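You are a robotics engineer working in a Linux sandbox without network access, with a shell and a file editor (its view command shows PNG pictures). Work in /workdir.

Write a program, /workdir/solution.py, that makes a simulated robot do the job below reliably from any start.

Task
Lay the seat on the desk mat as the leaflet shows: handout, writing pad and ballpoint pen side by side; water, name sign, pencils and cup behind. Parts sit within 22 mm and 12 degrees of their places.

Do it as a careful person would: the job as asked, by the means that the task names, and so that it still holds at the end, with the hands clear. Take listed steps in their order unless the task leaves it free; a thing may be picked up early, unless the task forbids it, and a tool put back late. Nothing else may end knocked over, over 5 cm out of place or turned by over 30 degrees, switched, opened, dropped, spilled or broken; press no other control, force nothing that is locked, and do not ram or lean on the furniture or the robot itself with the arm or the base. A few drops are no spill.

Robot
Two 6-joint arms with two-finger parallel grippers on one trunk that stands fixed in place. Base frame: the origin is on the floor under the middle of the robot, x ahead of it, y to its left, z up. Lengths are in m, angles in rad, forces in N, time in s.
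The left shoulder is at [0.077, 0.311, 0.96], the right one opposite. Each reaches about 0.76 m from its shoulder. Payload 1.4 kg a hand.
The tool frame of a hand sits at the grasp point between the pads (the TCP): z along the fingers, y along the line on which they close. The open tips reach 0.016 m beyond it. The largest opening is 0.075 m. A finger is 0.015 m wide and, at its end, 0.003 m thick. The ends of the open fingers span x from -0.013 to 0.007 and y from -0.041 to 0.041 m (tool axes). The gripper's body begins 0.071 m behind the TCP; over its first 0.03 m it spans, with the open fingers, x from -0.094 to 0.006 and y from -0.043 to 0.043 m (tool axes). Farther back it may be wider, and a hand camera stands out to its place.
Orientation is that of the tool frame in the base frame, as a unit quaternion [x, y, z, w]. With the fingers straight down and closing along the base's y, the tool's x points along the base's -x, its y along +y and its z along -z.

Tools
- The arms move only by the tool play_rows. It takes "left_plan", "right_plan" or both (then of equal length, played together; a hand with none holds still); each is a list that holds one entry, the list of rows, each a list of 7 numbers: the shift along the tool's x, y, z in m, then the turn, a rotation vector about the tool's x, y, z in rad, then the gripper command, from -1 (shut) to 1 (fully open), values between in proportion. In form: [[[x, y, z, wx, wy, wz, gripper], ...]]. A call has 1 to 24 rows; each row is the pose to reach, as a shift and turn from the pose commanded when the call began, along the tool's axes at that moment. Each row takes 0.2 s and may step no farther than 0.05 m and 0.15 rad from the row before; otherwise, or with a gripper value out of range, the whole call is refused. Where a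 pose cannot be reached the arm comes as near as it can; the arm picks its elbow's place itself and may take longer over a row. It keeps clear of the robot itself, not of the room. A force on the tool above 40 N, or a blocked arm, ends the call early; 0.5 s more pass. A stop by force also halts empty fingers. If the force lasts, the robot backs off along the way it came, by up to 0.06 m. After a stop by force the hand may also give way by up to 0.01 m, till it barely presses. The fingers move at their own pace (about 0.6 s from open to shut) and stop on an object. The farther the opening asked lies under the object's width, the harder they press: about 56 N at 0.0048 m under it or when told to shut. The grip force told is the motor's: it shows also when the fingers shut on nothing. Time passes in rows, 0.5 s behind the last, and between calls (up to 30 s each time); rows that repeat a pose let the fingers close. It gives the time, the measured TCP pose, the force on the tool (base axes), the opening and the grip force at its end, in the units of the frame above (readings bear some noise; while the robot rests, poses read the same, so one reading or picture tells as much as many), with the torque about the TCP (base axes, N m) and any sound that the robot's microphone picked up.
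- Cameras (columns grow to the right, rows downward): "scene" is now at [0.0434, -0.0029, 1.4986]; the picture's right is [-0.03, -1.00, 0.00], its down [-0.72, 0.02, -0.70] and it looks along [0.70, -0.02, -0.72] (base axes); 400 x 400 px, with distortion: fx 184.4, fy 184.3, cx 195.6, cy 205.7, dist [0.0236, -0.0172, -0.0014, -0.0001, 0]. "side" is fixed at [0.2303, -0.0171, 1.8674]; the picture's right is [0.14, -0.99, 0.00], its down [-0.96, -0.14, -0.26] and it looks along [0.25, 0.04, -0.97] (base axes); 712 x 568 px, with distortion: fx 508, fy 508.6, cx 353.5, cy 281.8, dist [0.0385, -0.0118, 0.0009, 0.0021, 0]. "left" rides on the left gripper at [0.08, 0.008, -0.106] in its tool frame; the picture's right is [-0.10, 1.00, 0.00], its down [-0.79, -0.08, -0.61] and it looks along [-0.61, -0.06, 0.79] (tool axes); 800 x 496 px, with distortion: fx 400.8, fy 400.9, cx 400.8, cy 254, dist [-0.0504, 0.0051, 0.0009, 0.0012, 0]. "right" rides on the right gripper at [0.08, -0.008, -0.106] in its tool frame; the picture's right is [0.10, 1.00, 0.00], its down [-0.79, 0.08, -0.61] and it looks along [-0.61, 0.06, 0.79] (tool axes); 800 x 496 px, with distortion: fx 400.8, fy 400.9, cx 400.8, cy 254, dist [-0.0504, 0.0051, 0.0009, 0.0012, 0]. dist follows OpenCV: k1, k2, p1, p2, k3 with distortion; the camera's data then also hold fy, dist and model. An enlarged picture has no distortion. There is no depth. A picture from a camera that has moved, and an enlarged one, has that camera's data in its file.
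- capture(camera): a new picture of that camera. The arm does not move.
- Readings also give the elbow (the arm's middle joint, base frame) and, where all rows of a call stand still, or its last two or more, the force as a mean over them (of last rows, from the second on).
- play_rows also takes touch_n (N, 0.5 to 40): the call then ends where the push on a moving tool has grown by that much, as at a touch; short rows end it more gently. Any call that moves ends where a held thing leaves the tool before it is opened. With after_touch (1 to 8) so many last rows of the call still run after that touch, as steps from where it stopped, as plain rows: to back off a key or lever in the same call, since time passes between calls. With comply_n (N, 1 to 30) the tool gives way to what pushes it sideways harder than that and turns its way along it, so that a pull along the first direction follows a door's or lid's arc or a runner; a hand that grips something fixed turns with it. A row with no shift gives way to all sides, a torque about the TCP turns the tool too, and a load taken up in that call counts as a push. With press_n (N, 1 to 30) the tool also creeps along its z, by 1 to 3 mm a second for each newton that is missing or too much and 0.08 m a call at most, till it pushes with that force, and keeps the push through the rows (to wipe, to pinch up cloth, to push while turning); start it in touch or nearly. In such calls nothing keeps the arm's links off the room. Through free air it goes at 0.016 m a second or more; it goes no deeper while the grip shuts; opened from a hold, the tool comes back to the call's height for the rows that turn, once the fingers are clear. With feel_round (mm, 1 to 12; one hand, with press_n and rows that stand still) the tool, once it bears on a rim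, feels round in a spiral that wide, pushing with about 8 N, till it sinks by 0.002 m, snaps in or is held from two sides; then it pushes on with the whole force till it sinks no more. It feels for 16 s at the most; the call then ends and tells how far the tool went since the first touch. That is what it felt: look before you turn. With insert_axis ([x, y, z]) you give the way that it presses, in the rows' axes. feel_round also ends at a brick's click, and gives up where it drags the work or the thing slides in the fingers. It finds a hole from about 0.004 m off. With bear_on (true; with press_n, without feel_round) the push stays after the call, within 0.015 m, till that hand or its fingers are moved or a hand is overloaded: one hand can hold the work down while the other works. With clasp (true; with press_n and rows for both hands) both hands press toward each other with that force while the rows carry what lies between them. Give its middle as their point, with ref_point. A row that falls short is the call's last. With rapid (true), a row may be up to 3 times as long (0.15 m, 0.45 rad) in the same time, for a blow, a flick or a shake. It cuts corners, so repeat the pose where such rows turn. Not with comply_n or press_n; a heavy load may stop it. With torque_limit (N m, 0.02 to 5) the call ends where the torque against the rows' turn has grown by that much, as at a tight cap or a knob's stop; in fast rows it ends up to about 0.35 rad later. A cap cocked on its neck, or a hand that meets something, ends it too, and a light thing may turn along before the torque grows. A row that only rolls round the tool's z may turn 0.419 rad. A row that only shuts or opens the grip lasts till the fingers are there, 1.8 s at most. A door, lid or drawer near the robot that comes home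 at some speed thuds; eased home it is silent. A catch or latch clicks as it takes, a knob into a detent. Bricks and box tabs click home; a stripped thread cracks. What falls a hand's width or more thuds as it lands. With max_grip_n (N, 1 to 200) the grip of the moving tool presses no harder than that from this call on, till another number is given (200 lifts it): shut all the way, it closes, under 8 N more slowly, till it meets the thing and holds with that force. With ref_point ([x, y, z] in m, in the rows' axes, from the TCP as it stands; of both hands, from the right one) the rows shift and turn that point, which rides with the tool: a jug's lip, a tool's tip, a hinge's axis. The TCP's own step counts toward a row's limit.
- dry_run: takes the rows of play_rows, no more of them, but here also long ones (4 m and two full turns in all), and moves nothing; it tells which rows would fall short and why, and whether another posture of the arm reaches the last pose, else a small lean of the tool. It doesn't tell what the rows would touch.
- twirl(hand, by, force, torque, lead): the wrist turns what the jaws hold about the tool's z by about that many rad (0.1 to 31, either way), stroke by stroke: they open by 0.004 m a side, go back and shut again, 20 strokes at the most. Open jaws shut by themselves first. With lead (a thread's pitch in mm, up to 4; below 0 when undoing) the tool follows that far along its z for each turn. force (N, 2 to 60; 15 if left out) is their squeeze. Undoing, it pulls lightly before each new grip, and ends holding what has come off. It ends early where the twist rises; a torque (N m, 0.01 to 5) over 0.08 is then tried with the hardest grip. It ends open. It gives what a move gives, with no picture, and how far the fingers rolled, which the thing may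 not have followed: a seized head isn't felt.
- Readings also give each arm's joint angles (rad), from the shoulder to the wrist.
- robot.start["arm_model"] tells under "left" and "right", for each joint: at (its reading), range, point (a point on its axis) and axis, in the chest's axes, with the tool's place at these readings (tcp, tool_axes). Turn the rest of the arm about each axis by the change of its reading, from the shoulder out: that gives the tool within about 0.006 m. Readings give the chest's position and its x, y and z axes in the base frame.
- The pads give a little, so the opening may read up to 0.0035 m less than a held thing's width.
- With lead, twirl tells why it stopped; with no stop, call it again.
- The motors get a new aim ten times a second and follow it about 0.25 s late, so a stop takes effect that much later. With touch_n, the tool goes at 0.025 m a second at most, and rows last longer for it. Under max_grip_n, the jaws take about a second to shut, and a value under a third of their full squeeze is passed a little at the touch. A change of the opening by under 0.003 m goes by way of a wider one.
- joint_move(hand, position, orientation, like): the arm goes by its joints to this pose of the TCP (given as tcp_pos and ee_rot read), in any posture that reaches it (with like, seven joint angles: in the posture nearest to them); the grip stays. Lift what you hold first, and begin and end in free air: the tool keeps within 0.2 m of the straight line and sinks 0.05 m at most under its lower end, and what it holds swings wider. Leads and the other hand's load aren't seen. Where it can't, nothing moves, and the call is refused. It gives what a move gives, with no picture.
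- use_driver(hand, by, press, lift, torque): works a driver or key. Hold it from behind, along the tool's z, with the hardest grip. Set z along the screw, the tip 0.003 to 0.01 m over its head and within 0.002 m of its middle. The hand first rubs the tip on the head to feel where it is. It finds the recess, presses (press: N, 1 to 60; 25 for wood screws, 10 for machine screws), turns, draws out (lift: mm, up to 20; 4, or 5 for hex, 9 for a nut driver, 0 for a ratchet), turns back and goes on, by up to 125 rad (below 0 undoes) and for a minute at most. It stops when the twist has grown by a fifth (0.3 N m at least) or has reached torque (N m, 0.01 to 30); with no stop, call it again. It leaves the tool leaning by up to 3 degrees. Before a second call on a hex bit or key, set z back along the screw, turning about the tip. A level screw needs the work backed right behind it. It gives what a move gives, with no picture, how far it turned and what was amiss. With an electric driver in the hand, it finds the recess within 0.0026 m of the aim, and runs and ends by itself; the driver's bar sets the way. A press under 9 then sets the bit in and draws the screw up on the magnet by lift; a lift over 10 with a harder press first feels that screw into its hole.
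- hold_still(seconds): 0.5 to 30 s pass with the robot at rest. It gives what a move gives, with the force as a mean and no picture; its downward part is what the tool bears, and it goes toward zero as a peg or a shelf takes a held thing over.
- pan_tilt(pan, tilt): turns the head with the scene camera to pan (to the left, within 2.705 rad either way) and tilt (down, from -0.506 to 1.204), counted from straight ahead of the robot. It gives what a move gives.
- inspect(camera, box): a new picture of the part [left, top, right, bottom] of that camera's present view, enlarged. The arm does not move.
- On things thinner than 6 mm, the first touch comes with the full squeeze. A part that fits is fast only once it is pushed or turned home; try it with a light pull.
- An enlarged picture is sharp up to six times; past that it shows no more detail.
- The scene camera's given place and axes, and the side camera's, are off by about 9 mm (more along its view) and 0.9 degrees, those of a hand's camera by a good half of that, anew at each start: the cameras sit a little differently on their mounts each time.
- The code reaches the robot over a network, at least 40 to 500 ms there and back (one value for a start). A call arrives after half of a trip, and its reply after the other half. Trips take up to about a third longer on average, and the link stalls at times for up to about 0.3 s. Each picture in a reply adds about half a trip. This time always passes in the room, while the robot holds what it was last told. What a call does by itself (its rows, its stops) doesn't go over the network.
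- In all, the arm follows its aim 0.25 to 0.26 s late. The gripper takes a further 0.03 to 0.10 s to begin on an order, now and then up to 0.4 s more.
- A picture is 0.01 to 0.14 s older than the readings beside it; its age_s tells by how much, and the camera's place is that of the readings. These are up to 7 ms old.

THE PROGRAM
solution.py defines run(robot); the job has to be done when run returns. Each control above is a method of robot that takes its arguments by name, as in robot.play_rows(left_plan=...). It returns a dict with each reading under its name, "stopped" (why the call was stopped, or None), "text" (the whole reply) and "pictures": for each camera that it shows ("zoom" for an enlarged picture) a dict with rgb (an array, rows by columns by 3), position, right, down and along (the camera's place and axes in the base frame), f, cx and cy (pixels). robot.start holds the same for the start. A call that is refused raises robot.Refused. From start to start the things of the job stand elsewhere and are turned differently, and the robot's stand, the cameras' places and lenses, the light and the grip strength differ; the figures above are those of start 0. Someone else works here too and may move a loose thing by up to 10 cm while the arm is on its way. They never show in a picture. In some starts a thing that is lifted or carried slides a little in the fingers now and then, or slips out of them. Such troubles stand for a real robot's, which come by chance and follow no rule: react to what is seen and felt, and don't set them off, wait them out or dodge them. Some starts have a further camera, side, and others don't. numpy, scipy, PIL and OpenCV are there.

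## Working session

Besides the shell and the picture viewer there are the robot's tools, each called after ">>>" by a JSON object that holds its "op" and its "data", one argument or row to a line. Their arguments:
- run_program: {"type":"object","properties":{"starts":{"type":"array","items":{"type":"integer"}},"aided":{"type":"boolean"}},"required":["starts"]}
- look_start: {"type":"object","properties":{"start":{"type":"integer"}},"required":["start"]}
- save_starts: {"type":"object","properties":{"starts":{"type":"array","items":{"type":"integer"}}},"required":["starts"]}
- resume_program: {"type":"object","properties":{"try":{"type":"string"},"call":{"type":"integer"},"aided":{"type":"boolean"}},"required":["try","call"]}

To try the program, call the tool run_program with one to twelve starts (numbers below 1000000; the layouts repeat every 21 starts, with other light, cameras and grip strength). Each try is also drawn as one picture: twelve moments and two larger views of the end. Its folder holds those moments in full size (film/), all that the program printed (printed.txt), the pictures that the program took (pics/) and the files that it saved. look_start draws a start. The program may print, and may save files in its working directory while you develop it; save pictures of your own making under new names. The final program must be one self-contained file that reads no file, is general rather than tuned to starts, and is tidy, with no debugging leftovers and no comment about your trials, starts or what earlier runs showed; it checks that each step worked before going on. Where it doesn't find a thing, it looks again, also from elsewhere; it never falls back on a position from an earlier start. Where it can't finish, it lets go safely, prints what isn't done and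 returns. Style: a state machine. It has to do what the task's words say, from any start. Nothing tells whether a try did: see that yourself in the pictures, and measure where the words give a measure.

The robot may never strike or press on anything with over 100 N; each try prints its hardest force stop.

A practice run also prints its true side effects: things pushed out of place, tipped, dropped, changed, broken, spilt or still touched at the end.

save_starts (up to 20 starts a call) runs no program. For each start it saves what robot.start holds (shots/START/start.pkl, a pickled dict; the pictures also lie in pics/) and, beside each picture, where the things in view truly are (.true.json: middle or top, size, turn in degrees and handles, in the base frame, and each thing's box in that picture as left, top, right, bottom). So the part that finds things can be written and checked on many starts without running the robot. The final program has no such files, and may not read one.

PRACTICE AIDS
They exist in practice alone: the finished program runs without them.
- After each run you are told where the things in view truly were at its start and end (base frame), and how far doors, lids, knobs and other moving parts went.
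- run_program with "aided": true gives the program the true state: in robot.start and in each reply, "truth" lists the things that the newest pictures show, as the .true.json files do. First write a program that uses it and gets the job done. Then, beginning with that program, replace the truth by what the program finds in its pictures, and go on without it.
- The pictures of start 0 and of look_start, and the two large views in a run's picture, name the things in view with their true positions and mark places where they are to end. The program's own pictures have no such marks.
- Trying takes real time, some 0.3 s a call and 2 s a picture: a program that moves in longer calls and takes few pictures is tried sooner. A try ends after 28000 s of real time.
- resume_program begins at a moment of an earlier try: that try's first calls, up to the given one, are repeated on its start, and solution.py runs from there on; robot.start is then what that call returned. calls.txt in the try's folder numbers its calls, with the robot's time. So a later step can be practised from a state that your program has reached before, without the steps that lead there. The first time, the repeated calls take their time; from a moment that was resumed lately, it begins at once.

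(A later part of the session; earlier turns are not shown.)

```bash
cd /workdir && cat src/70_planner.py
```

```text
# ---------------------------------------------------------------- planning

TABLE = box((-215, 700), (-1200, 440), (-60, 0))
# The arms keep out of the room behind the mat, where the leaflet leans, and beyond the table's end.
KEEP_OUT = [Solid(np.array([(x, y, z) for y in (-130, 340) for x, z in ((208, 0), (290, 300), (600, 0), (600, 300))]) * MM),
            box((330, 700), (-1200, -130), (0, 130)), box((20, 600), (455, 900), (-300, 270))]
ROBOT_BODY = [box((-200, 145), (-400, 400), (700, 895)), box((-60, 70), (-55, 55), (895, 1600))]
FINGER_COUNT = 2 * len(FINGER_BALLS)
LAY_ANGLE, SHED_ANGLE = 25 * DEG, 42 * DEG
MOVE_COST, BLOCKER_COST = 4.0, 7.0
FLOOR_TOP = 10.5 * MM
SQUARELY, WELL, ROUGHLY = (10 * MM, 5 * DEG), (19 * MM, 9.5 * DEG), (42 * MM, 22 * DEG)


class Kind(Enum):
    HERE = auto()
    PLACE = auto()
    ASIDE = auto()
    AIR = auto()


@dataclass(eq=False)
class Stop:
    """A pose at which a thing may be taken or let go."""
    kind: Kind
    pose: np.ndarray
    cost: float = 0.0
    berth: Berth = None

    @property
    def lift(self):
        return 0.02 + (self.berth.depth if self.berth else 0.01)


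@dataclass(eq=False)
class Move:
    """One arm takes a thing from start to end; hold is the tool's pose in the thing's frame."""
    thing: Thing
    arm: Arm
    grips: Grips
    hold: np.ndarray
    start: Stop
    end: Stop
    blockers: list
    keep_clear: tuple = ()

    @property
    def release(self):
        return min(self.grips.width[1] + 7 * MM, WIDEST)

    def is_gripped(self):
        return self.arm.opening < self.grips.width[0] < self.arm.gap < self.grips.width[1]

    def over_mouth(self, height):
        """The tool's pose when the thing's lower end is this high over the mouth of the berth that it is to go into."""
        return self.end.pose @ pose((self.end.berth.depth + height) * UP) @ self.hold

    def room_needed(self):
        tools = [hovering(stop.pose @ self.hold, distance) for stop in (self.start, self.end) for distance in (0, 0.05)]
        return (self.thing.solids(self.end.pose) + self.thing.solids(self.thing.final_pose)
                + [solid.at(tool) for tool in tools for solid in hand_solids(WIDEST)])


@dataclass(eq=False)
class Push:
    """One arm shifts a thing with its fingertips; start and end are poses of the tool."""
    thing: Thing
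    arm: Arm
    opening: float
    start: np.ndarray
    end: np.ndarray


def leaning(T, pivot, angle):
    """The pose turned about its own x, through a pivot in its own frame."""
    return T @ pose(pivot) @ turn("x", angle) @ pose(-np.asarray(pivot))


def hovering(tools, distance=0.05):
    return pose(distance * unit(0.6 * UP - tools[..., :3, 2])) @ tools


def tipped_up(sheet_pose, angle):
    """A flat sheet's pose once its right edge is lifted."""
    return leaning(sheet_pose, (0, HANDOUT.corners[:, 1].max(), 0), -angle)


def shedding(sheet_pose, tools):
    """The poses in which the open hand lowers a tipped-up sheet's edge on one finger and draws that finger out."""
    flat = tipped_up(sheet_pose, -LAY_ANGLE)
    steep = turn("x", LAY_ANGLE - SHED_ANGLE) @ inv(flat) @ tools
    tip = carry(steep, FINGER_BALLS[:2, :3] * [1, -1, 1] - [0, WIDEST / 2, 0])
    shift = np.stack([np.zeros(tip.shape[:-2]), HANDOUT.corners[:, 1].min() - tip[..., 1].max(-1),
                      6 * MM - tip[..., 2].min(-1)], -1)
    return [flat @ pose(shift + [0, under, 0]) @ steep for under in (10 * MM, -14 * MM)]


def reach_cost(q):
    room = joint_room(q)
    return np.where(room > 0.03, 20 * np.maximum(0.33 - room, 0) ** 2 + 0.1 * norm(q[..., 4:] - REST[4:]), np.inf)


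def closeness_cost(gap, wanted=0.014):
    return np.where(gap > 0.5 * MM, 2.5 * np.maximum(1 - gap / wanted, 0) ** 2, np.inf)


class Planner:
    """Chooses grips, stops and routes that the arms can reach without touching anything."""

    def __init__(self, world, arms, stand):
        self.world, self.arms, self.stand = world, arms, stand
        self.room = [TABLE, *MAT.solids, *KEEP_OUT, *(solid.at(stand) for solid in ROBOT_BODY)]
        self.random = np.random.default_rng(0)

    def obstacles(self, arm, *without):
        return self.room + self.world.solids(*without) + [s for a in self.arms if a is not arm for s in a.solids()]

    def pose_costs(self, arm, tools, opening, solids):
        """What it costs to have the tool at each pose; fingers may come as near to the floor as they like."""
        q = arm.solve_roughly(tools)
        cost = reach_cost(q)
        live = np.isfinite(cost)
        centres, radii = arm.balls(q[live], hand_balls(opening))
        is_finger = np.zeros(len(radii))
        is_finger[-FINGER_COUNT - len(PALM_BALLS):-len(PALM_BALLS)] = 1
        floors = [solid for solid in solids if solid.high[2] < FLOOR_TOP]
        if live.any():
            gap = np.minimum(clearance(centres, radii, [solid for solid in solids if solid not in floors]),
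                             clearance(centres, radii - 0.02 * is_finger, floors))
            cost[live] += closeness_cost(np.where(clearance(centres, radii, floors) > 0, gap, 0))
        return cost

    # ---- where a thing may go

    def berth_stops(self, kind, thing, berths):
        """The plate may lean in its slot, which lets the hand reach farther."""
        leans = (0, -3, 3, -6, 6) if thing.shape is PLATE else (0,)
        return [Stop(kind, leaning(berth.pose, berth.depth * UP, lean * DEG), (lean / 5) ** 2, berth)
                for berth in self.world.vacant(berths, thing) for lean in leans]

    def places(self, thing):
        if thing.seats:
            return self.berth_stops(Kind.PLACE, thing, thing.seats)
        if thing.shape is FOOT:
            return self.foot_places(thing)
        offsets = grid([0, -5, -9, -13], [0, -5, 5], [0] if thing.is_round or thing.is_sheet else [0, -4, 4])
        poses = [pose(thing.place[:3, 3]) @ at(x, y, 0, yaw) @ pose(rotation=thing.place[:3, :3]) for x, y, yaw in offsets]
        return [Stop(Kind.PLACE, tipped_up(T, LAY_ANGLE) if thing.is_sheet else T, norm(offset / [7, 7, 3]) ** 2)
                for T, offset in zip(poses, offsets)]

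    def foot_places(self, foot):
        """Where the plate can be put in. That may ask for a foot set short and turned, to be pushed square afterwards.

        A foot that is let down on its near edge can be set farther than a level one.
        """
        plate = next(part for part in self.world.parts if part.seats and part.seats[0].host is foot)
        stops = [Stop(Kind.PLACE, at(x, 0, 0) @ foot.place @ turn("z", yaw * DEG), (x / 9) ** 2 + (yaw / 5) ** 2)
                 for x in (0, -4, -8, -12, -16, -24, -32) for yaw in range(-16, 17, 2) if abs(yaw) <= 3 - x / 2]
        if plate.berth in plate.stock:
            seat = leaning(plate.seats[0].local, plate.seats[0].depth * UP, -4 * DEG)
            way = [Stop(Kind.HERE, plate.pose), *self.meeting_points(plate),
                   *(Stop(Kind.PLACE, at(3, 0, 0) @ stop.pose @ seat) for stop in stops)]
            search = WaySearch(self, plate, way, list(itertools.product(self.arms, plate.grips)), [])
            for index in range(1, len(way) - len(stops)):
                search.check(index)
            arrival = np.min([layer[0] for layer in search.layers()], 0)[-len(stops):]
            stops = [replace(stop, cost=stop.cost + min(cost, 60)) for stop, cost in zip(stops, arrival)]
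        return [replace(stop, pose=leaning(stop.pose, (0, FOOT.corners[:, 1].max(), 0), -lean * DEG), cost=stop.cost + lean / 12)
                for stop in stops for lean in (0, 7, 13, 18)]

    def meeting_points(self, thing):
        """Where the plate, which cannot be set down on its way, may pass from one hand to the other."""
        points = grid([0.36, 0.43], [-0.04, 0.04], [0], [70, 90, 110]) if thing.shape is PLATE else []
        poses = [pose(carry(self.stand, point[:3]) * [1, 1, 0] + 0.15 * UP) @ turn("z", point[3] * DEG) for point in points]
        return [Stop(Kind.AIR, T, 2.0 * (T[0, 3] < TABLE.low[0] + 0.08)) for T in poses]

    def free_spots(self, thing, earlier, keep_clear):
        """Level spots on which the thing is out of the way, if it can be also of the parts to be laid before it."""
        if thing.is_sheet or thing.shape is PLATE:
            return []
        board = self.world.supports[0]
        points = [grid(np.arange(-0.135, 0.14, 0.027), np.arange(-0.18, 0.19, 0.03), [0]), self.world.bare_spots]
        if board.pose is not None:
            points.append(carry(board.pose, grid(np.arange(-0.12, 0.13, 0.02), [-0.03, -0.015, 0, 0.02], [0])))
        poses = []
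        for attitude in thing.attitudes[:1 if thing.pose[2, 2] > 0.5 else None]:
            yaws = np.zeros(1) if attitude is UPRIGHT and thing.is_round else ANY_TURN[:len(thing.yaws)]
            poses.append((pose(np.vstack(points))[:, None] @ turn("z", yaws) @ thing.standing(attitude)).reshape(-1, 4, 4))
        poses = np.vstack(poses)
        poses = poses[self.random.permutation(len(poses))[:4000]]
        cloud = carry(poses, thing.shape.cloud)
        heights = self.world.heights(cloud + 7 * MM * unit(cloud - cloud.mean(1, keepdims=True)))
        gap = clearance(cloud, 0, [solid for solid in self.world.solids(thing) if solid.high[2] > FLOOR_TOP], 0.06)
        cost = closeness_cost(gap - 0.014, 0.046) + 0.3 * self.random.random(len(poses))
        cost += 12 * cloud[..., 2].max(1) * (heights[:, 0] > 0) + (heights[:, 0] > 6 * MM) + 20 * (thing.shape is PENCIL)
        for part in earlier:
            cost += 5 * np.clip(1.3 - clearance(cloud, 0, part.solids(part.final_pose), 0.04) / 0.03, 0, 1)
        usable = (np.ptp(heights, axis=1) < MM) & (clearance(cloud, 0, keep_clear) > 0.02) & np.isfinite(cost)
        usable &= (norm((poses[:, :2, 3] - thing.final_pose[:2, 3])) > 0.045) & (cloud[..., 0].min(1) > TABLE.low[0] + 0.045)
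        order = np.argsort(np.where(usable, cost, np.inf))[:usable.sum()]
        order = np.r_[order[:150], order[150::len(order) // 400 + 1]]
        return [Stop(Kind.ASIDE, raised(poses[k], heights[k, 0]), cost[k]) for k in order]

    # ---- what to do next

    def plan(self, thing, loose, earlier=(), keep_clear=(), hands=None, in_hand=False):
        """The first move on the best way to the thing's place, or None. With keep_clear, that move sets it aside."""
        stops = [Stop(Kind.HERE, thing.pose, berth=thing.berth)] + ([] if keep_clear and thing.seats else self.places(thing))
        hands = hands or list(itertools.product(self.arms, thing.grips))
        if not keep_clear:
            cost, move = WaySearch(self, thing, stops, hands, loose, in_hand).best()
            if move and cost - BLOCKER_COST * len(move.blockers) - min(stop.cost for stop in stops[1:]) < 2.4 * MOVE_COST:
                return move
        stops += self.meeting_points(thing) + self.free_spots(thing, earlier, keep_clear)
        if thing.seats and thing.berth not in thing.stock:
            stops += self.berth_stops(Kind.ASIDE, thing, thing.stock)
        move = WaySearch(self, thing, stops, hands, loose, in_hand, bool(keep_clear)).best()[1]
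        return move and replace(move, keep_clear=keep_clear)

    def shut_in(self, move, loose):
        """The loose things that a hand can take now, but hardly once the move is made."""
        def ease(other):
            search = WaySearch(self, other, [Stop(Kind.HERE, other.pose)], list(itertools.product(self.arms, other.grips)),
                               [part for part in loose if part is not thing])
            search.check(0)
            return np.min(search.table[0] - BLOCKER_COST * search.checked[0][1].sum(1))

        thing = move.thing
        if move.end.kind is Kind.ASIDE or thing.is_sheet:
            return []
        near = [other for other in loose if other is not thing and norm(other.middle - thing.final_pose[:3, 3]) < 0.25]
        before = [ease(other) for other in near]
        thing.pose = thing.final_pose
        after = [ease(other) for other in near]
        thing.pose = move.start.pose
        return [other for other, now, then in zip(near, before, after) if then > now + 1.5]

    def next_step(self, to_do):
        """The next Move or Push toward laying the first of the parts. It may be one that gets another out of the way."""
        thing, keep_clear, parts = to_do[0], [], self.world.parts
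        loose = [part for part in to_do if part.pose is not None and not part.berth]
        if thing.shape is FOOT and self.world.riders(thing):
            push = thing.is_within(*ROUGHLY) and self.squaring_push(thing)
            if push or thing.is_within(*WELL):
                return push
        while True:
            blockers, room = self.world.riders(thing), thing.solids() + thing.solids(thing.final_pose)
            if not blockers:
                move = self.plan(thing, loose, [part for part in parts[:parts.index(thing)] if part in to_do], keep_clear)
                if not move:
                    return self.turning_push(thing)
                blockers, room = move.blockers or self.shut_in(move, loose), move.room_needed()
                if not blockers:
                    return move
            loose = [part for part in loose if part is not thing]
            thing, keep_clear = blockers[0], keep_clear + room

    def best_push(self, thing, opening, choices):
        """The cheapest of the pushes (start, end, cost) that an arm can make, or None."""
        starts, ends, costs = map(np.array, zip(*choices))
        table = []
        for arm in self.arms:
            before, after = self.obstacles(arm), self.obstacles(arm, thing, *self.world.riders(thing))
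            stations = (raised(starts, 0.04), before), (starts, before), ((starts + ends) / 2, after), (ends, after)
            table.append(costs + np.max([self.pose_costs(arm, tools, opening, solids) for tools, solids in stations], 0))
        side, k = np.unravel_index(np.argmin(table), np.shape(table))
        return Push(thing, self.arms[side], opening, starts[k], ends[k]) if np.isfinite(table[side][k]) else None

    def squaring_push(self, foot):
        """Both open fingertips push the foot, with the plate in it, forward and square."""
        slack = 0.045 * abs(np.tan(yaw_of(foot.pose) - yaw_of(foot.place)))
        face = foot.pose[:3, 3] * [1, 1, 0] - [FOOT.corners[:, 1].max(), 0, 0]
        way = max(foot.place[0, 3] - foot.pose[0, 3], 1.5 * slack)
        tools = [(grip(-7, MAT_TOP + low, 0, tilt), low / 4) for low in (3, 5.5, 8) for tilt in range(38, 57, 2)]
        return self.best_push(foot, WIDEST, [(pose(face - [slack + 7 * MM, 0, 0]) @ tool, pose(face + [way - short * MM, 0, 0]) @ tool,
                                              cost + short / 3) for tool, cost in tools for short in (0, 3, 6)]
                              ) if foot.pose[0, 3] + way < foot.place[0, 3] + 8 * MM else None

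    def turning_push(self, thing):
        """Shut fingers sweep round the near end of a long thing that lies too far and too crosswise for any grip."""
        if thing.shape not in (FOOT, BLOCK, PEN, PENCIL) or thing.berth:
            return None
        size = np.ptp(thing.shape.corners, axis=0)
        corners = carry(thing.pose, thing.shape.corners)
        choices = []
        for half_turn, skew in itertools.product(HALF_TURNS, np.r_[-60:-15:5, 20:65:5] * DEG):
            side, frame = np.sign(skew), turn("z", yaw_of(thing.pose, size.argmax()) + half_turn + skew)
            corner = corners[np.argmax(side * corners @ frame[:3, 1])] * [1, 1, 0]
            chord = carry(frame @ turn("z", -skew / 2), (0, -side * (0.012 + 0.6 * size.max() * abs(skew)), 0))
            floor = self.world.heights(corner + np.outer([-0.3, 0, 0.5, 1], chord)).max()
            for lean, tilt in itertools.product((0, 8, 16), range(20, 61, 4)):
                start = (pose(corner + floor * UP) @ frame @ at(0, 10 * side, 0)
                         @ leaning(np.eye(4), size.min() * UP, side * lean * DEG) @ grip(2, 1.5 + size.min() / MM / 6, 0, tilt))
                choices.append((start, pose(chord) @ start, 4 * abs(abs(skew) - 35 * DEG) + lean / 16))
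        return self.best_push(thing, 0.0, choices)

    # ---- how an arm gets there

    def route(self, arm, goal, in_hand, solids, laden):
        """Joint angles to pass through, the last being the goal. A laden hand keeps over the table."""
        def gaps(q):
            return clearance(*arm.balls(q, in_hand), solids)

        def free(q):
            from_ends = norm((q[:, None] - ends) * JOINT_LEVERS)
            return gaps(q) >= np.minimum(margin, (end_gaps - 2 * MM + 0.08 * from_ends).min(1))

        ends = np.array([arm.q, goal])
        end_gaps = gaps(ends)
        above = arm.solve_roughly(raised(arm.tool_at(ends), np.array([[0.03], [0.07], [0.12], [0.18]]))).reshape(-1, 6)
        for margin, count in ((0.022, 60), (0.012, 160)):
            shares = np.clip(self.random.uniform(-0.3, 1.3, (count, 1)), 0, 1)
            noise = self.random.normal([0, -0.4, 0.1, 0, 0, 0], 0.3, (count, 6)) * self.random.uniform(0.2, 1.6, (count, 1))
            nodes = np.clip(np.vstack([above, REST, arm.q + shares * (goal - arm.q) + noise]), JOINT_LOW + 0.05, JOINT_HIGH - 0.05)
            nodes = np.vstack([ends, nodes[free(nodes) & (arm.tool_at(nodes)[:, 0, 3] > (TABLE.low[0] + 0.06 if laden else -1))]])
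            lengths = norm((nodes[:, None] - nodes) * JOINT_LEVERS) + 0.03
            checked = np.zeros(lengths.shape, bool)
            for _ in range(500):
                before, way = dijkstra(lengths, indices=0, return_predecessors=True)[1], [1]
                if before[1] < 0:
                    break
                while way[0]:
                    way.insert(0, before[way[0]])
                for a, b in zip(way, way[1:]):
                    if not checked[a, b] and not free(np.linspace(nodes[a], nodes[b], int(lengths[a, b] / 0.008))).all():
                        lengths[a, b] = lengths[b, a] = np.inf
                        break
                    checked[a, b] = True
                else:
                    return nodes[way[1:]]
        raise Setback(f"no clear way for the {arm.name} arm")

    def viewpoints(self, arm, target, distances, lowest, off_centre):
        """Joint angles in free air from which the hand's camera looks at the target, and the camera's places."""
        count = 4000
        tools = (pose(target) @ turn("z", self.random.uniform(-2.2, 2.2, count))
                 @ turn("y", np.pi - self.random.uniform(0.1, 1.15, count))
                 @ pose(-np.outer(self.random.uniform(*distances, count), UP)) @ turn("z", self.random.uniform(-0.8, 0.8, count))
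                 @ turn("y", np.arccos(arm.mount[2, 2]) - off_centre) @ pose(-arm.mount[:3, 3]))
        q = arm.solve_roughly(tools)
        q = q[(joint_room(q) > 0.12) & (q[:, 1] > -0.6)]
        centres, radii = arm.balls(q, hand_balls(WIDEST))
        q = q[(clearance(centres, radii, self.obstacles(arm), 0.05) > 0.04) & ((centres[..., 2] - radii).min(1) > lowest)]
        return q, carry(arm.tool_at(q), arm.mount[:3, 3])

    def watching_posts(self, arm, thing, berth):
        """Two postures, as far round from each other as can be, from which the arm sees the thing go into the berth."""
        mouth = carry(berth.pose, berth.depth * UP)
        q, eyes = self.viewpoints(arm, mouth, (0.2, 0.45), 0.03, 19 * DEG)
        points = mouth + grid([-0.008, 0.008], [-0.008, 0, 0.008], [0.002, 0.04])
        solids = [solid.at(np.eye(4), 3 * MM) for solid in self.obstacles(arm, thing, berth.host)]
        hidden = np.mean([np.any([solid.hides(eyes, point) for solid in solids], 0) for point in points], 0)
        sight = eyes - mouth
        bearing = np.arctan2(sight[:, 1], -sight[:, 0])
        cost = 5 * hidden + norm(sight) + 2 * np.abs(unit(sight)[:, 2] - 0.6)
        return [q[np.argmin(cost + side * bearing)] for side in (-1, 1) if len(q)]


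class WaySearch:
    """The cheapest chain of up to three moves from the first stop to a place.

    Each stop is at first judged by reach alone; it is checked for collisions once a best chain passes through it.
    """

    def __init__(self, planner, thing, stops, hands, loose, in_hand=False, aside=False):
        self.planner, self.thing, self.stops, self.hands, self.in_hand, self.aside = planner, thing, stops, hands, in_hand, aside
        self.loose = [other for other in loose if other is not thing]
        self.spins = turn("z", np.array(thing.spins))[:, None]
        self.columns = [(arm, grips, k) for arm, grips in hands for k in range(len(grips.costs))]
        self.is_place = np.array([stop.kind is Kind.PLACE for stop in stops])
        self.checked = {}
        poses = np.array([stop.pose for stop in stops])
        self.table = np.hstack([self.reach(arm, grips, poses) for arm, grips in hands])
        if in_hand:
            self.table[0], self.checked[0] = 0, (np.zeros(1, int), np.zeros((1, len(self.loose)), bool))

    def level_jaws(self, poses, holds):
        """Round things are taken with the jaws about level."""
        slant = np.abs(np.tensordot(poses[..., 2, :3], holds[..., :3, 1], (-1, -1)))
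        return slant < (0.22 if self.thing.is_round else 2)

    def reach(self, arm, grips, poses):
        holds = self.spins @ grips.tools
        cost = np.full((len(poses), *holds.shape[:2]), np.inf)
        stop, spin, k = np.nonzero(self.level_jaws(poses, holds))
        cost[stop, spin, k] = reach_cost(arm.solve_roughly(poses[stop] @ holds[spin, k]))
        return cost.min(1)

    def stations(self, stop, grips, tools):
        """The poses and openings through which the hand goes at a stop."""
        lifted = raised(tools, stop.lift), grips.width[1]
        if stop.kind is Kind.PLACE and self.thing.is_sheet:
            return [lifted] + [(T, WIDEST) for T in (tools, *shedding(stop.pose, tools))]
        opening = min(grips.width[1] + 7 * MM, WIDEST) if stop.kind is Kind.PLACE else grips.opening
        return [lifted] + [(hovering(tools, distance), opening) for distance in (0, 0.02, 0.05)]

    def judge(self, stop, arm, grips):
        """The cost of each spin and grip at the stop, and the loose things that would have to go first."""
        planner, holds = self.planner, self.spins @ grips.tools
        tools = stop.pose @ holds
        live = self.level_jaws(stop.pose, holds) & np.isfinite(reach_cost(arm.solve_roughly(tools)))
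        live &= clearance(carry(holds, PALM_BALLS[:, :3]), PALM_BALLS[:, 3], self.thing.shape.solids) > 0
        costs, blocked = np.full(live.shape, np.inf), np.zeros((*live.shape, len(self.loose)), bool)
        if not live.any():
            return costs, blocked
        fixed = planner.obstacles(arm, self.thing, *self.loose)
        cost, gaps = 0, np.full((live.sum(), len(self.loose)), 0.03)
        for station, opening in self.stations(stop, grips, tools[live]):
            cost = np.maximum(cost, planner.pose_costs(arm, station, opening, fixed))
            centres, radii = arm.balls(arm.solve_roughly(station), hand_balls(opening))
            for gap, other in zip(gaps.T, self.loose):
                np.minimum(gap, clearance(centres, radii, other.solids()), out=gap)
            if stop.kind is Kind.AIR:
                own_side = (arm.side * carry(inv(stop.pose), centres)[..., 0] - radii).min(1)
                cost = np.where(own_side > 2 * MM, cost, np.inf)
        if stop.kind is Kind.PLACE:
            flat = tipped_up(stop.pose, -LAY_ANGLE) if self.thing.is_sheet else stop.pose
            outline = carry(flat, np.vstack([self.thing.shape.edge, self.thing.shape.spot]))
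            for other in planner.world.parts:
                if other in self.loose:
                    gap = gaps[:, self.loose.index(other)]
                    np.minimum(gap, clearance(outline, 4 * MM, other.solids()), out=gap)
                elif other is not self.thing and not stop.berth:
                    cost = cost + closeness_cost(clearance(outline, MM, other.solids()), 0.008)
        if stop.berth and stop.kind is not Kind.HERE:
            eyes = carry(raised(tools[live], stop.berth.depth), arm.mount[:3, 3])
            for solid in planner.world.solids(self.thing, stop.berth.host):
                cost = cost + 2 * solid.at(np.eye(4), 6 * MM).hides(eyes, carry(stop.pose, (stop.berth.depth + 0.01) * UP))
        blocked[live] = gaps < 2 * MM
        costs[live] = cost + np.where(gaps < 2 * MM, BLOCKER_COST, closeness_cost(gaps)).sum(1)
        return costs, blocked

    def check(self, index):
        costs, blocked = (np.concatenate(parts, 1) for parts in zip(*(self.judge(self.stops[index], *hand) for hand in self.hands)))
        spins, columns = costs.argmin(0), np.arange(costs.shape[1])
        self.table[index], self.checked[index] = costs[spins, columns], (spins, blocked[spins, columns])

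    def layers(self):
        """For one, two and three moves: the cost of getting to each stop, the last grip, and where it was taken."""
        grip_costs = np.concatenate([grips.costs for _, grips in self.hands]) + MOVE_COST
        stop_costs = np.array([stop.cost for stop in self.stops])
        so_far, layers = np.where(np.arange(len(self.stops)) == 0, 0, np.inf), []
        for moves in range(1 if self.in_hand else 3):
            taking = so_far[:, None] + self.table
            leaving = taking.min(0) + grip_costs + self.table
            arrival = np.where(self.is_place & self.aside & (moves == 0), np.inf, leaving.min(1) + stop_costs)
            arrival[0] = np.inf
            layers.append((arrival, leaving.argmin(1), taking.argmin(0)))
            so_far = np.where(self.is_place, np.inf, arrival)
        return layers

    def best(self):
        """The cost of the best chain and its first move."""
        ends = {Kind.PLACE: 0, Kind.ASIDE: 100 if self.aside or self.in_hand else np.inf, Kind.AIR: 120 if self.in_hand else np.inf}
        unfinished = np.array([ends.get(stop.kind, np.inf) for stop in self.stops])
        while True:
            layers = self.layers()
            totals = np.array([layer[0] + unfinished for layer in layers])
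            if not np.isfinite(totals.min()):
                return np.inf, None
            last, index = np.unravel_index(totals.argmin(), totals.shape)
            way = [index]
            for _, columns, starts in layers[last::-1]:
                column = columns[way[0]]
                way.insert(0, starts[column])
            unchecked = [index for index in way if index not in self.checked]
            if not unchecked:
                return totals.min(), self.first_move(way[1], column)
            for index in unchecked:
                self.check(index)

    def first_move(self, index, column):
        arm, grips, k = self.columns[column]
        (taken, in_way), (left, on_spot) = ((self.spins[self.checked[i][0][column], 0], self.checked[i][1][column])
                                            for i in (0, index))
        end = replace(self.stops[index], pose=self.stops[index].pose @ left @ inv(taken))
        return Move(self.thing, arm, grips, taken @ grips.tools[k], self.stops[0], end,
                    list(itertools.compress(self.loose, in_way | on_spot)))
```

```bash
cd /workdir && cat src/80_job.py
```

```text
# ---------------------------------------------------------------- the job

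HEAD_POSES = [(0.0, 1.05), (0.12, 0.95), (-0.12, 1.15)]
SEARCH_POINTS = grid([-0.08, 0.12], [-0.55, -0.3, 0.0, 0.3], [0.0])
MOST_ATTEMPTS, MOST_SETBACKS = 9, 25
SLIDE = np.array([0.012, 0, 0.012, 0, 0.2, 0])      # how far a thing may have slid in the fingers
BEARING = 3.5 * MM                                  # a lag that only contact explains


class State(Enum):
    SET_UP = auto()
    CALIBRATE = auto()
    LOOK = auto()
    SEARCH = auto()
    CHOOSE = auto()
    PICK = auto()
    CARRY = auto()
    SET_DOWN = auto()
    LAY = auto()
    INSERT = auto()
    HAND_OVER = auto()
    PUSH = auto()
    WITHDRAW = auto()
    RECOVER = auto()
    REDIRECT = auto()
    GIVE_UP = auto()
    DONE = auto()


def tour(postures, start, count):
    """So many postures that differ as much as can be, each followed by the nearest."""
    chosen = [0][:len(postures)]
    while 0 < len(chosen) < count:
        chosen.append(norm(postures[:, None] - postures[chosen]).min(1).argmax())
    while chosen:
        start = postures[chosen.pop(np.abs(postures[chosen] - start).max(1).argmin())]
        yield start


class Job:
    """The state machine: each state is a method that returns the next one."""

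    def __init__(self, robot):
        self.arms = [Arm(robot, name) for name in ("left", "right")]
        self.eyes, self.world = Eyes(robot, self.arms), World()
        self.planner = self.step = None
        self.unseen, self.wanted, self.held, self.calibrated = [], [], [], []

    def run(self):
        state, setbacks = State.SET_UP, 0
        while state is not State.DONE:
            try:
                state = getattr(self, state.name.lower())()
            except Setback as setback:
                print(f"{state.name}: {setback}")
                setbacks += 1
                if state in (State.SET_UP, State.GIVE_UP):
                    state = State.DONE
                else:
                    state = State.RECOVER if setbacks < MOST_SETBACKS else State.GIVE_UP
        undone = [part.name for part in self.world.parts if not self.is_laid(part)]
        print(f"Not done: {', '.join(undone)}." if undone else "The seat is laid.")

    # ---- what the states share

    def is_laid(self, part, limits=WELL):
        if part.pose is None or part in self.unseen or any(move.thing is part for move in self.held):
            return False
        return part.berth in part.seats if part.seats else part.berth is None and part.is_within(*limits)

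    def is_ready(self, part):
        """Whether the job can go on past this part. The foot may stand roughly until the plate is in it."""
        if part.shape is FOOT and part.set_down:
            return self.is_laid(part, SQUARELY if self.world.riders(part) else ROUGHLY)
        return self.is_laid(part, WELL if part.set_down or part.is_sheet else SQUARELY)

    def to_do(self):
        parts = []
        for part in self.world.parts:
            has_host = all(seat.host in parts or self.is_ready(seat.host) for seat in part.seats)
            if has_host and part.attempts < MOST_ATTEMPTS and not self.is_ready(part):
                parts.append(part)
        return parts

    def other(self, arm):
        return self.arms[arm is self.arms[0]]

    def free_arms(self):
        return [arm for arm in self.arms if all(move.arm is not arm for move in self.held)]

    def travel(self, arm, goal):
        """Take the arm, with what it holds, to these joint angles."""
        balls, carried = hand_balls(max(arm.opening, arm.gap)), []
        for move in (move for move in self.held if move.arm is arm):
            carried.append(move.thing)
            balls = np.vstack([balls, np.insert(carry(inv(move.hold), move.thing.shape.cloud), 3, 0, axis=1)])
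        if np.abs(goal - arm.aim).max() > 0.02:
            route = self.planner.route(arm, goal, balls, self.planner.obstacles(arm, *carried), bool(carried))
            arm.follow(route, 0.7 if carried else 1)
        shift, angle = apart(arm.tool, arm.tool_at(arm.aim))
        if not carried and (shift > 5 * MM or angle > 1.5 * DEG):
            arm.anchor()

    def sight(self, thing, view):
        """Fit the thing in a view whose camera may be some millimetres off."""
        frame = pose(thing.middle, view.camera[:3, :3])
        return fit_shape(thing.shape, thing.pose, [view], self.world.solids(thing), frame,
                         (0.012, 0.012, 0, 0, 0, 0), np.repeat([1 * MM, 0.006], 3))

    def approach(self, arm, thing, hover):
        """Go near the thing, see that it is still there, and return by how much the hand finds it shifted."""
        self.travel(arm, arm.solve(hover))
        fit = self.sight(thing, self.eyes.hand_view(arm))
        if fit.edges >= 0.5:
            return fit.pose @ inv(thing.pose)
        if not thing.berth and fit.seen > 0.15 and fit.colour < 0.7:
            raise Setback(f"the {thing.name} is no longer where it was")
        return np.eye(4)

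    def fit_held(self, move, views, search, sigma):
        """Find the held thing in the views, and from that how it sits in the fingers."""
        thing, tool = move.thing, move.arm.tool
        thing.pose = tool @ inv(move.hold)
        firm, slid = (fit_shape(thing.shape, thing.pose, views, self.world.solids(thing), tool, reach, sigma)
                      for reach in (np.zeros(6), search))
        fit = slid if slid.quality > firm.quality + 0.08 else firm
        if fit.quality > World.FOUND:
            thing.pose, move.hold = fit.pose, inv(fit.pose) @ tool
        return fit.quality > World.FOUND

    def line_up(self, move, posts):
        """See the held thing together with its host from all sides, and return by how much it was misjudged."""
        arm, watcher, host = move.arm, self.other(move.arm), move.end.berth.host
        expected = move.thing.pose = arm.tool @ inv(move.hold)
        views = [self.eyes.hand_view(arm), self.eyes.scene_view(carry(move.end.pose, move.thing.shape.cloud))]
        for q in posts:
            watcher.opening = 0.0
            self.travel(watcher, q)
            views.append(self.eyes.hand_view(watcher, expected[:3, 3]))
        fits = [self.sight(host, view) for view in views]
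        for view, fit in zip(views, fits):
            view.camera = host.pose @ inv(fit.pose) @ view.camera
        views = [view for view, fit in zip(views, fits) if fit.quality > World.FOUND and fit.seen > 0.25]
        if not views:
            raise Setback(f"the {host.name} is no longer where it was")
        if not self.fit_held(move, views, SLIDE + [0, 4 * MM, 0, 0, 0, 0], np.repeat([2 * MM, 0.02], 3)):
            raise Setback(f"the {move.thing.name} is not to be seen over the {host.name}")
        return apart(expected, move.thing.pose)[0]

    def enter(self, move):
        """Feel the held thing into the berth's mouth and let it down. Tell whether it went in."""
        arm = move.arm
        for _ in range(3):
            arm.move(move.over_mouth(3 * MM), pace=0.1)
            arm.move(move.over_mouth(-7 * MM), pace=0.04)
            if arm.lag < BEARING:
                arm.move(move.over_mouth(2.5 * MM - move.end.berth.depth), pace=0.06)
                if arm.lag < 1.5 * BEARING:
                    return True
        return False

    def let_go(self, move):
        move.arm.open(move.release)
        self.held.remove(move)
        move.arm.move(hovering(move.arm.tool))

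    def leave(self, move, T):
        """Note that the thing is left at this pose."""
        move.thing.pose, move.thing.berth, move.thing.set_down = T, move.end.berth, move.end.kind is Kind.PLACE

    # ---- the states

    def set_up(self):
        for arm in self.arms:
            arm.follow([REST])
            arm.anchor()
        if not any(self.eyes.find_mat(pan, tilt) for pan, tilt in HEAD_POSES):
            raise Setback("the desk mat is not in sight")
        self.planner = Planner(self.world, self.arms, self.eyes.stand)
        self.unseen = self.world.survey(self.eyes.scene_view())
        return State.CALIBRATE

    def calibrate(self):
        arm = self.arms[len(self.calibrated)]
        calibration = self.eyes.calibrations[arm]
        arm.open(WIDEST)
        fingertips = self.eyes.capture(arm.name)
        postures, _ = self.planner.viewpoints(arm, np.zeros(3), (0.3, 0.48), 0.19, 10 * DEG)
        for q in tour(postures, arm.q, 9):
            arm.opening = 0.0
            self.travel(arm, q)
            arm.rest()
            calibration.sight_mat(self.eyes.capture(arm.name), self.world.solids())
            if calibration.sightings and not calibration.sight_fingertips(fingertips):
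                arm.open(WIDEST, rows=5)
                fingertips = self.eyes.capture(arm.name)
        if not calibration.is_sound():
            raise Setback(f"the {arm.name} hand's pictures of the mat do not agree")
        self.calibrated.append(arm)
        return State.WITHDRAW

    def look(self):
        self.unseen = self.world.survey(self.eyes.scene_view(), [move.thing for move in self.held])
        return State.REDIRECT if self.held else State.CHOOSE

    def search(self):
        """Look for the wanted things with the hands' cameras: where they were, then all over the table."""
        for thing in self.wanted:
            thing.attempts += 1
        for point in [thing.middle for thing in self.wanted if thing.pose is not None] + list(SEARCH_POINTS):
            arm = min(self.arms, key=lambda arm: norm(arm.foot[:3, 3] - point))
            postures, eyes = self.planner.viewpoints(arm, point, (0.25, 0.4), 0.17, 15 * DEG)
            if len(postures):
                self.travel(self.other(arm), REST)
                arm.opening = 0.0
                self.travel(arm, postures[np.argmax(unit(eyes[:12] - point)[:, 2])])
                view = self.eyes.hand_view(arm)
                self.unseen = [thing for thing in self.unseen if self.world.find(thing, view).quality <= World.FOUND]
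            if not set(self.wanted) & set(self.unseen):
                break
        for thing in set(self.wanted) & set(self.unseen):
            thing.attempts += MOST_ATTEMPTS // 2
        for arm in self.arms:
            self.travel(arm, REST)
        return State.CHOOSE

    def choose(self):
        to_do = self.to_do()
        if not to_do:
            return State.DONE
        self.wanted = [thing for thing in self.unseen if thing is to_do[0] or (thing.pose is None and not thing.attempts)]
        if self.wanted:
            return State.SEARCH
        self.step = self.planner.next_step(to_do)
        if not self.step or self.step.thing.attempts > MOST_ATTEMPTS:
            to_do[0].attempts += MOST_ATTEMPTS // 2
            return State.LOOK
        self.step.thing.attempts += 1
        return State.PUSH if isinstance(self.step, Push) else State.PICK

    def pick(self):
        move = self.step
        arm, thing = move.arm, move.thing
        arm.opening = move.grips.opening
        tool = self.approach(arm, thing, hovering(thing.pose @ move.hold)) @ thing.pose @ move.hold
        arm.move(hovering(tool, 0.035))
        arm.move(tool, pace=0.15)
        if arm.lag < 1.5 * BEARING:
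            arm.shut(thing.squeeze, thing.least_gap)
        if not move.is_gripped():
            arm.open(move.grips.opening)
            arm.move(hovering(tool))
            raise Setback(f"the fingers missed the {thing.name}")
        self.held.append(move)
        for giver in self.held[:-1]:
            self.let_go(giver)
            self.travel(giver.arm, REST)
        thing.berth = None
        arm.move(raised(tool, move.start.lift), pace=0.25)
        return State.CARRY

    def carry(self):
        move = self.step
        arm, thing = move.arm, move.thing
        lift = 0 if move.end.kind is Kind.AIR else move.end.lift
        self.travel(arm, arm.solve(raised(move.end.pose @ move.hold, lift)))
        if not move.is_gripped():
            raise Setback(f"the {thing.name} has left the fingers")
        if move.end.berth:
            return State.INSERT
        if thing.is_sheet or thing.shape is PLATE:
            view = self.eyes.scene_view(carry(arm.tool @ inv(move.hold), thing.shape.cloud))
        else:
            view = self.eyes.hand_view(arm)
        self.fit_held(move, [view], SLIDE, (2 * MM, 0.3 * MM, 2 * MM, 0.005, 0.05, 0.005))
        if move.end.kind is Kind.AIR:
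            return State.HAND_OVER
        return State.LAY if thing.is_sheet else State.SET_DOWN

    def set_down(self):
        move = self.step
        tool = move.end.pose @ move.hold
        move.arm.move(raised(tool, 10 * MM))
        move.arm.move(raised(tool, -0.5 * MM), pace=0.08)
        self.leave(move, self.world.rested(move.thing, move.end.pose))
        self.let_go(move)
        return State.WITHDRAW

    def lay(self):
        move = self.step
        arm, tool = move.arm, move.end.pose @ move.hold
        arm.move(raised(tool, 8 * MM))
        arm.move(raised(tool, -MM), pace=0.1)
        arm.open(WIDEST, rows=8)
        self.held.remove(move)
        self.leave(move, tipped_up(move.end.pose, -LAY_ANGLE))
        for T in shedding(move.end.pose, tool):
            arm.move(T, pace=0.2)
        arm.move(raised(arm.tool, 0.04))
        return State.WITHDRAW

    def insert(self):
        move = self.step
        move.arm.move(move.over_mouth(12 * MM), pace=0.2)
        posts = [] if move.thing.shape is PLATE else self.planner.watching_posts(self.other(move.arm), move.thing, move.end.berth)
        for _ in range(5):
            if self.line_up(move, posts) < 4 * MM and self.enter(move):
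                self.leave(move, move.end.pose)
                self.let_go(move)
                return State.WITHDRAW
            move.arm.move(move.over_mouth(6 * MM), pace=0.1)
            posts.reverse()
        raise Setback(f"the {move.thing.name} does not go into the {move.end.berth.host.name}")

    def hand_over(self):
        giver = self.step
        self.step = self.planner.plan(giver.thing, [], keep_clear=giver.keep_clear,
                                      hands=[(self.other(giver.arm), giver.grips)])
        if not self.step:
            raise Setback(f"the other hand cannot take the {giver.thing.name}")
        return State.PICK

    def push(self):
        push = self.step
        arm, thing = push.arm, push.thing
        arm.opening = push.opening
        start, end = self.approach(arm, thing, raised(push.start, 0.04)) @ np.array([push.start, push.end])
        arm.move(raised(start, 0.03), start, pace=0.15)
        if arm.lag > BEARING:
            raise Setback(f"the fingers came down on something beside the {thing.name}")
        arm.move(end, pace=0.08)
        shift = (end - start)[:3, 3]
        back = pose(-8 * MM * unit(shift))
        arm.move(back @ end, hovering(back @ end), pace=0.25)
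        for part in (thing, *self.world.riders(thing)):
            part.pose = pose(0.4 * shift) @ part.pose
        return State.WITHDRAW

    def withdraw(self):
        for arm in self.free_arms():
            self.travel(arm, REST)
        return State.LOOK if len(self.calibrated) == len(self.arms) else State.CALIBRATE

    def recover(self):
        """Find out what is still held, and lift the hands clear of whatever may have fallen."""
        for arm in self.arms:
            arm.rest()
        self.held = [move for move in self.held if move.is_gripped()]
        for giver in self.held[:-1]:
            self.let_go(giver)
        for arm in self.arms:
            if arm.tool[2, 3] < 0.16:
                arm.move(raised(arm.tool, 0.05), pace=0.25)
            arm.anchor()
        for move in self.held:
            move.thing.pose, move.thing.berth = move.arm.tool @ inv(move.hold), None
        return State.WITHDRAW

    def redirect(self):
        """Choose anew where the held thing goes: aside, if its host has been moved."""
        move = self.held[0]
        thing = move.thing
        thing.attempts += 1
        astray = [seat.host for seat in thing.seats if not seat.host.is_within(*(ROUGHLY if thing.shape is PLATE else WELL))]
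        keep_clear = [*move.keep_clear, *(solid for host in astray for solid in host.solids(host.place))]
        as_held = replace(move.grips, tools=move.hold[None], costs=np.zeros(1))
        self.step = self.planner.plan(thing, [], keep_clear=keep_clear, hands=[(move.arm, as_held)], in_hand=True)
        if not self.step or thing.attempts > MOST_ATTEMPTS:
            return State.GIVE_UP
        self.held = [self.step]
        return State.CARRY

    def give_up(self):
        """Let down what is held till it nearly touches, let go of it, and take the arms away."""
        for move in list(self.held):
            arm, drops = move.arm, np.arange(0, 0.3, 3 * MM)
            balls = np.vstack([hand_balls(move.release), np.insert(carry(inv(move.hold), move.thing.shape.cloud), 3, 0, axis=1)])
            gaps = clearance(carry(raised(arm.tool, -drops), balls[:, :3]), balls[:, 3], self.planner.obstacles(arm, move.thing))
            arm.move(raised(arm.tool, -drops[np.argmax(gaps < 3 * MM)]), pace=0.2)
            self.unseen.append(move.thing)
            self.let_go(move)
        self.withdraw()
        return State.DONE


def run(robot):
    Job(robot).run()
```

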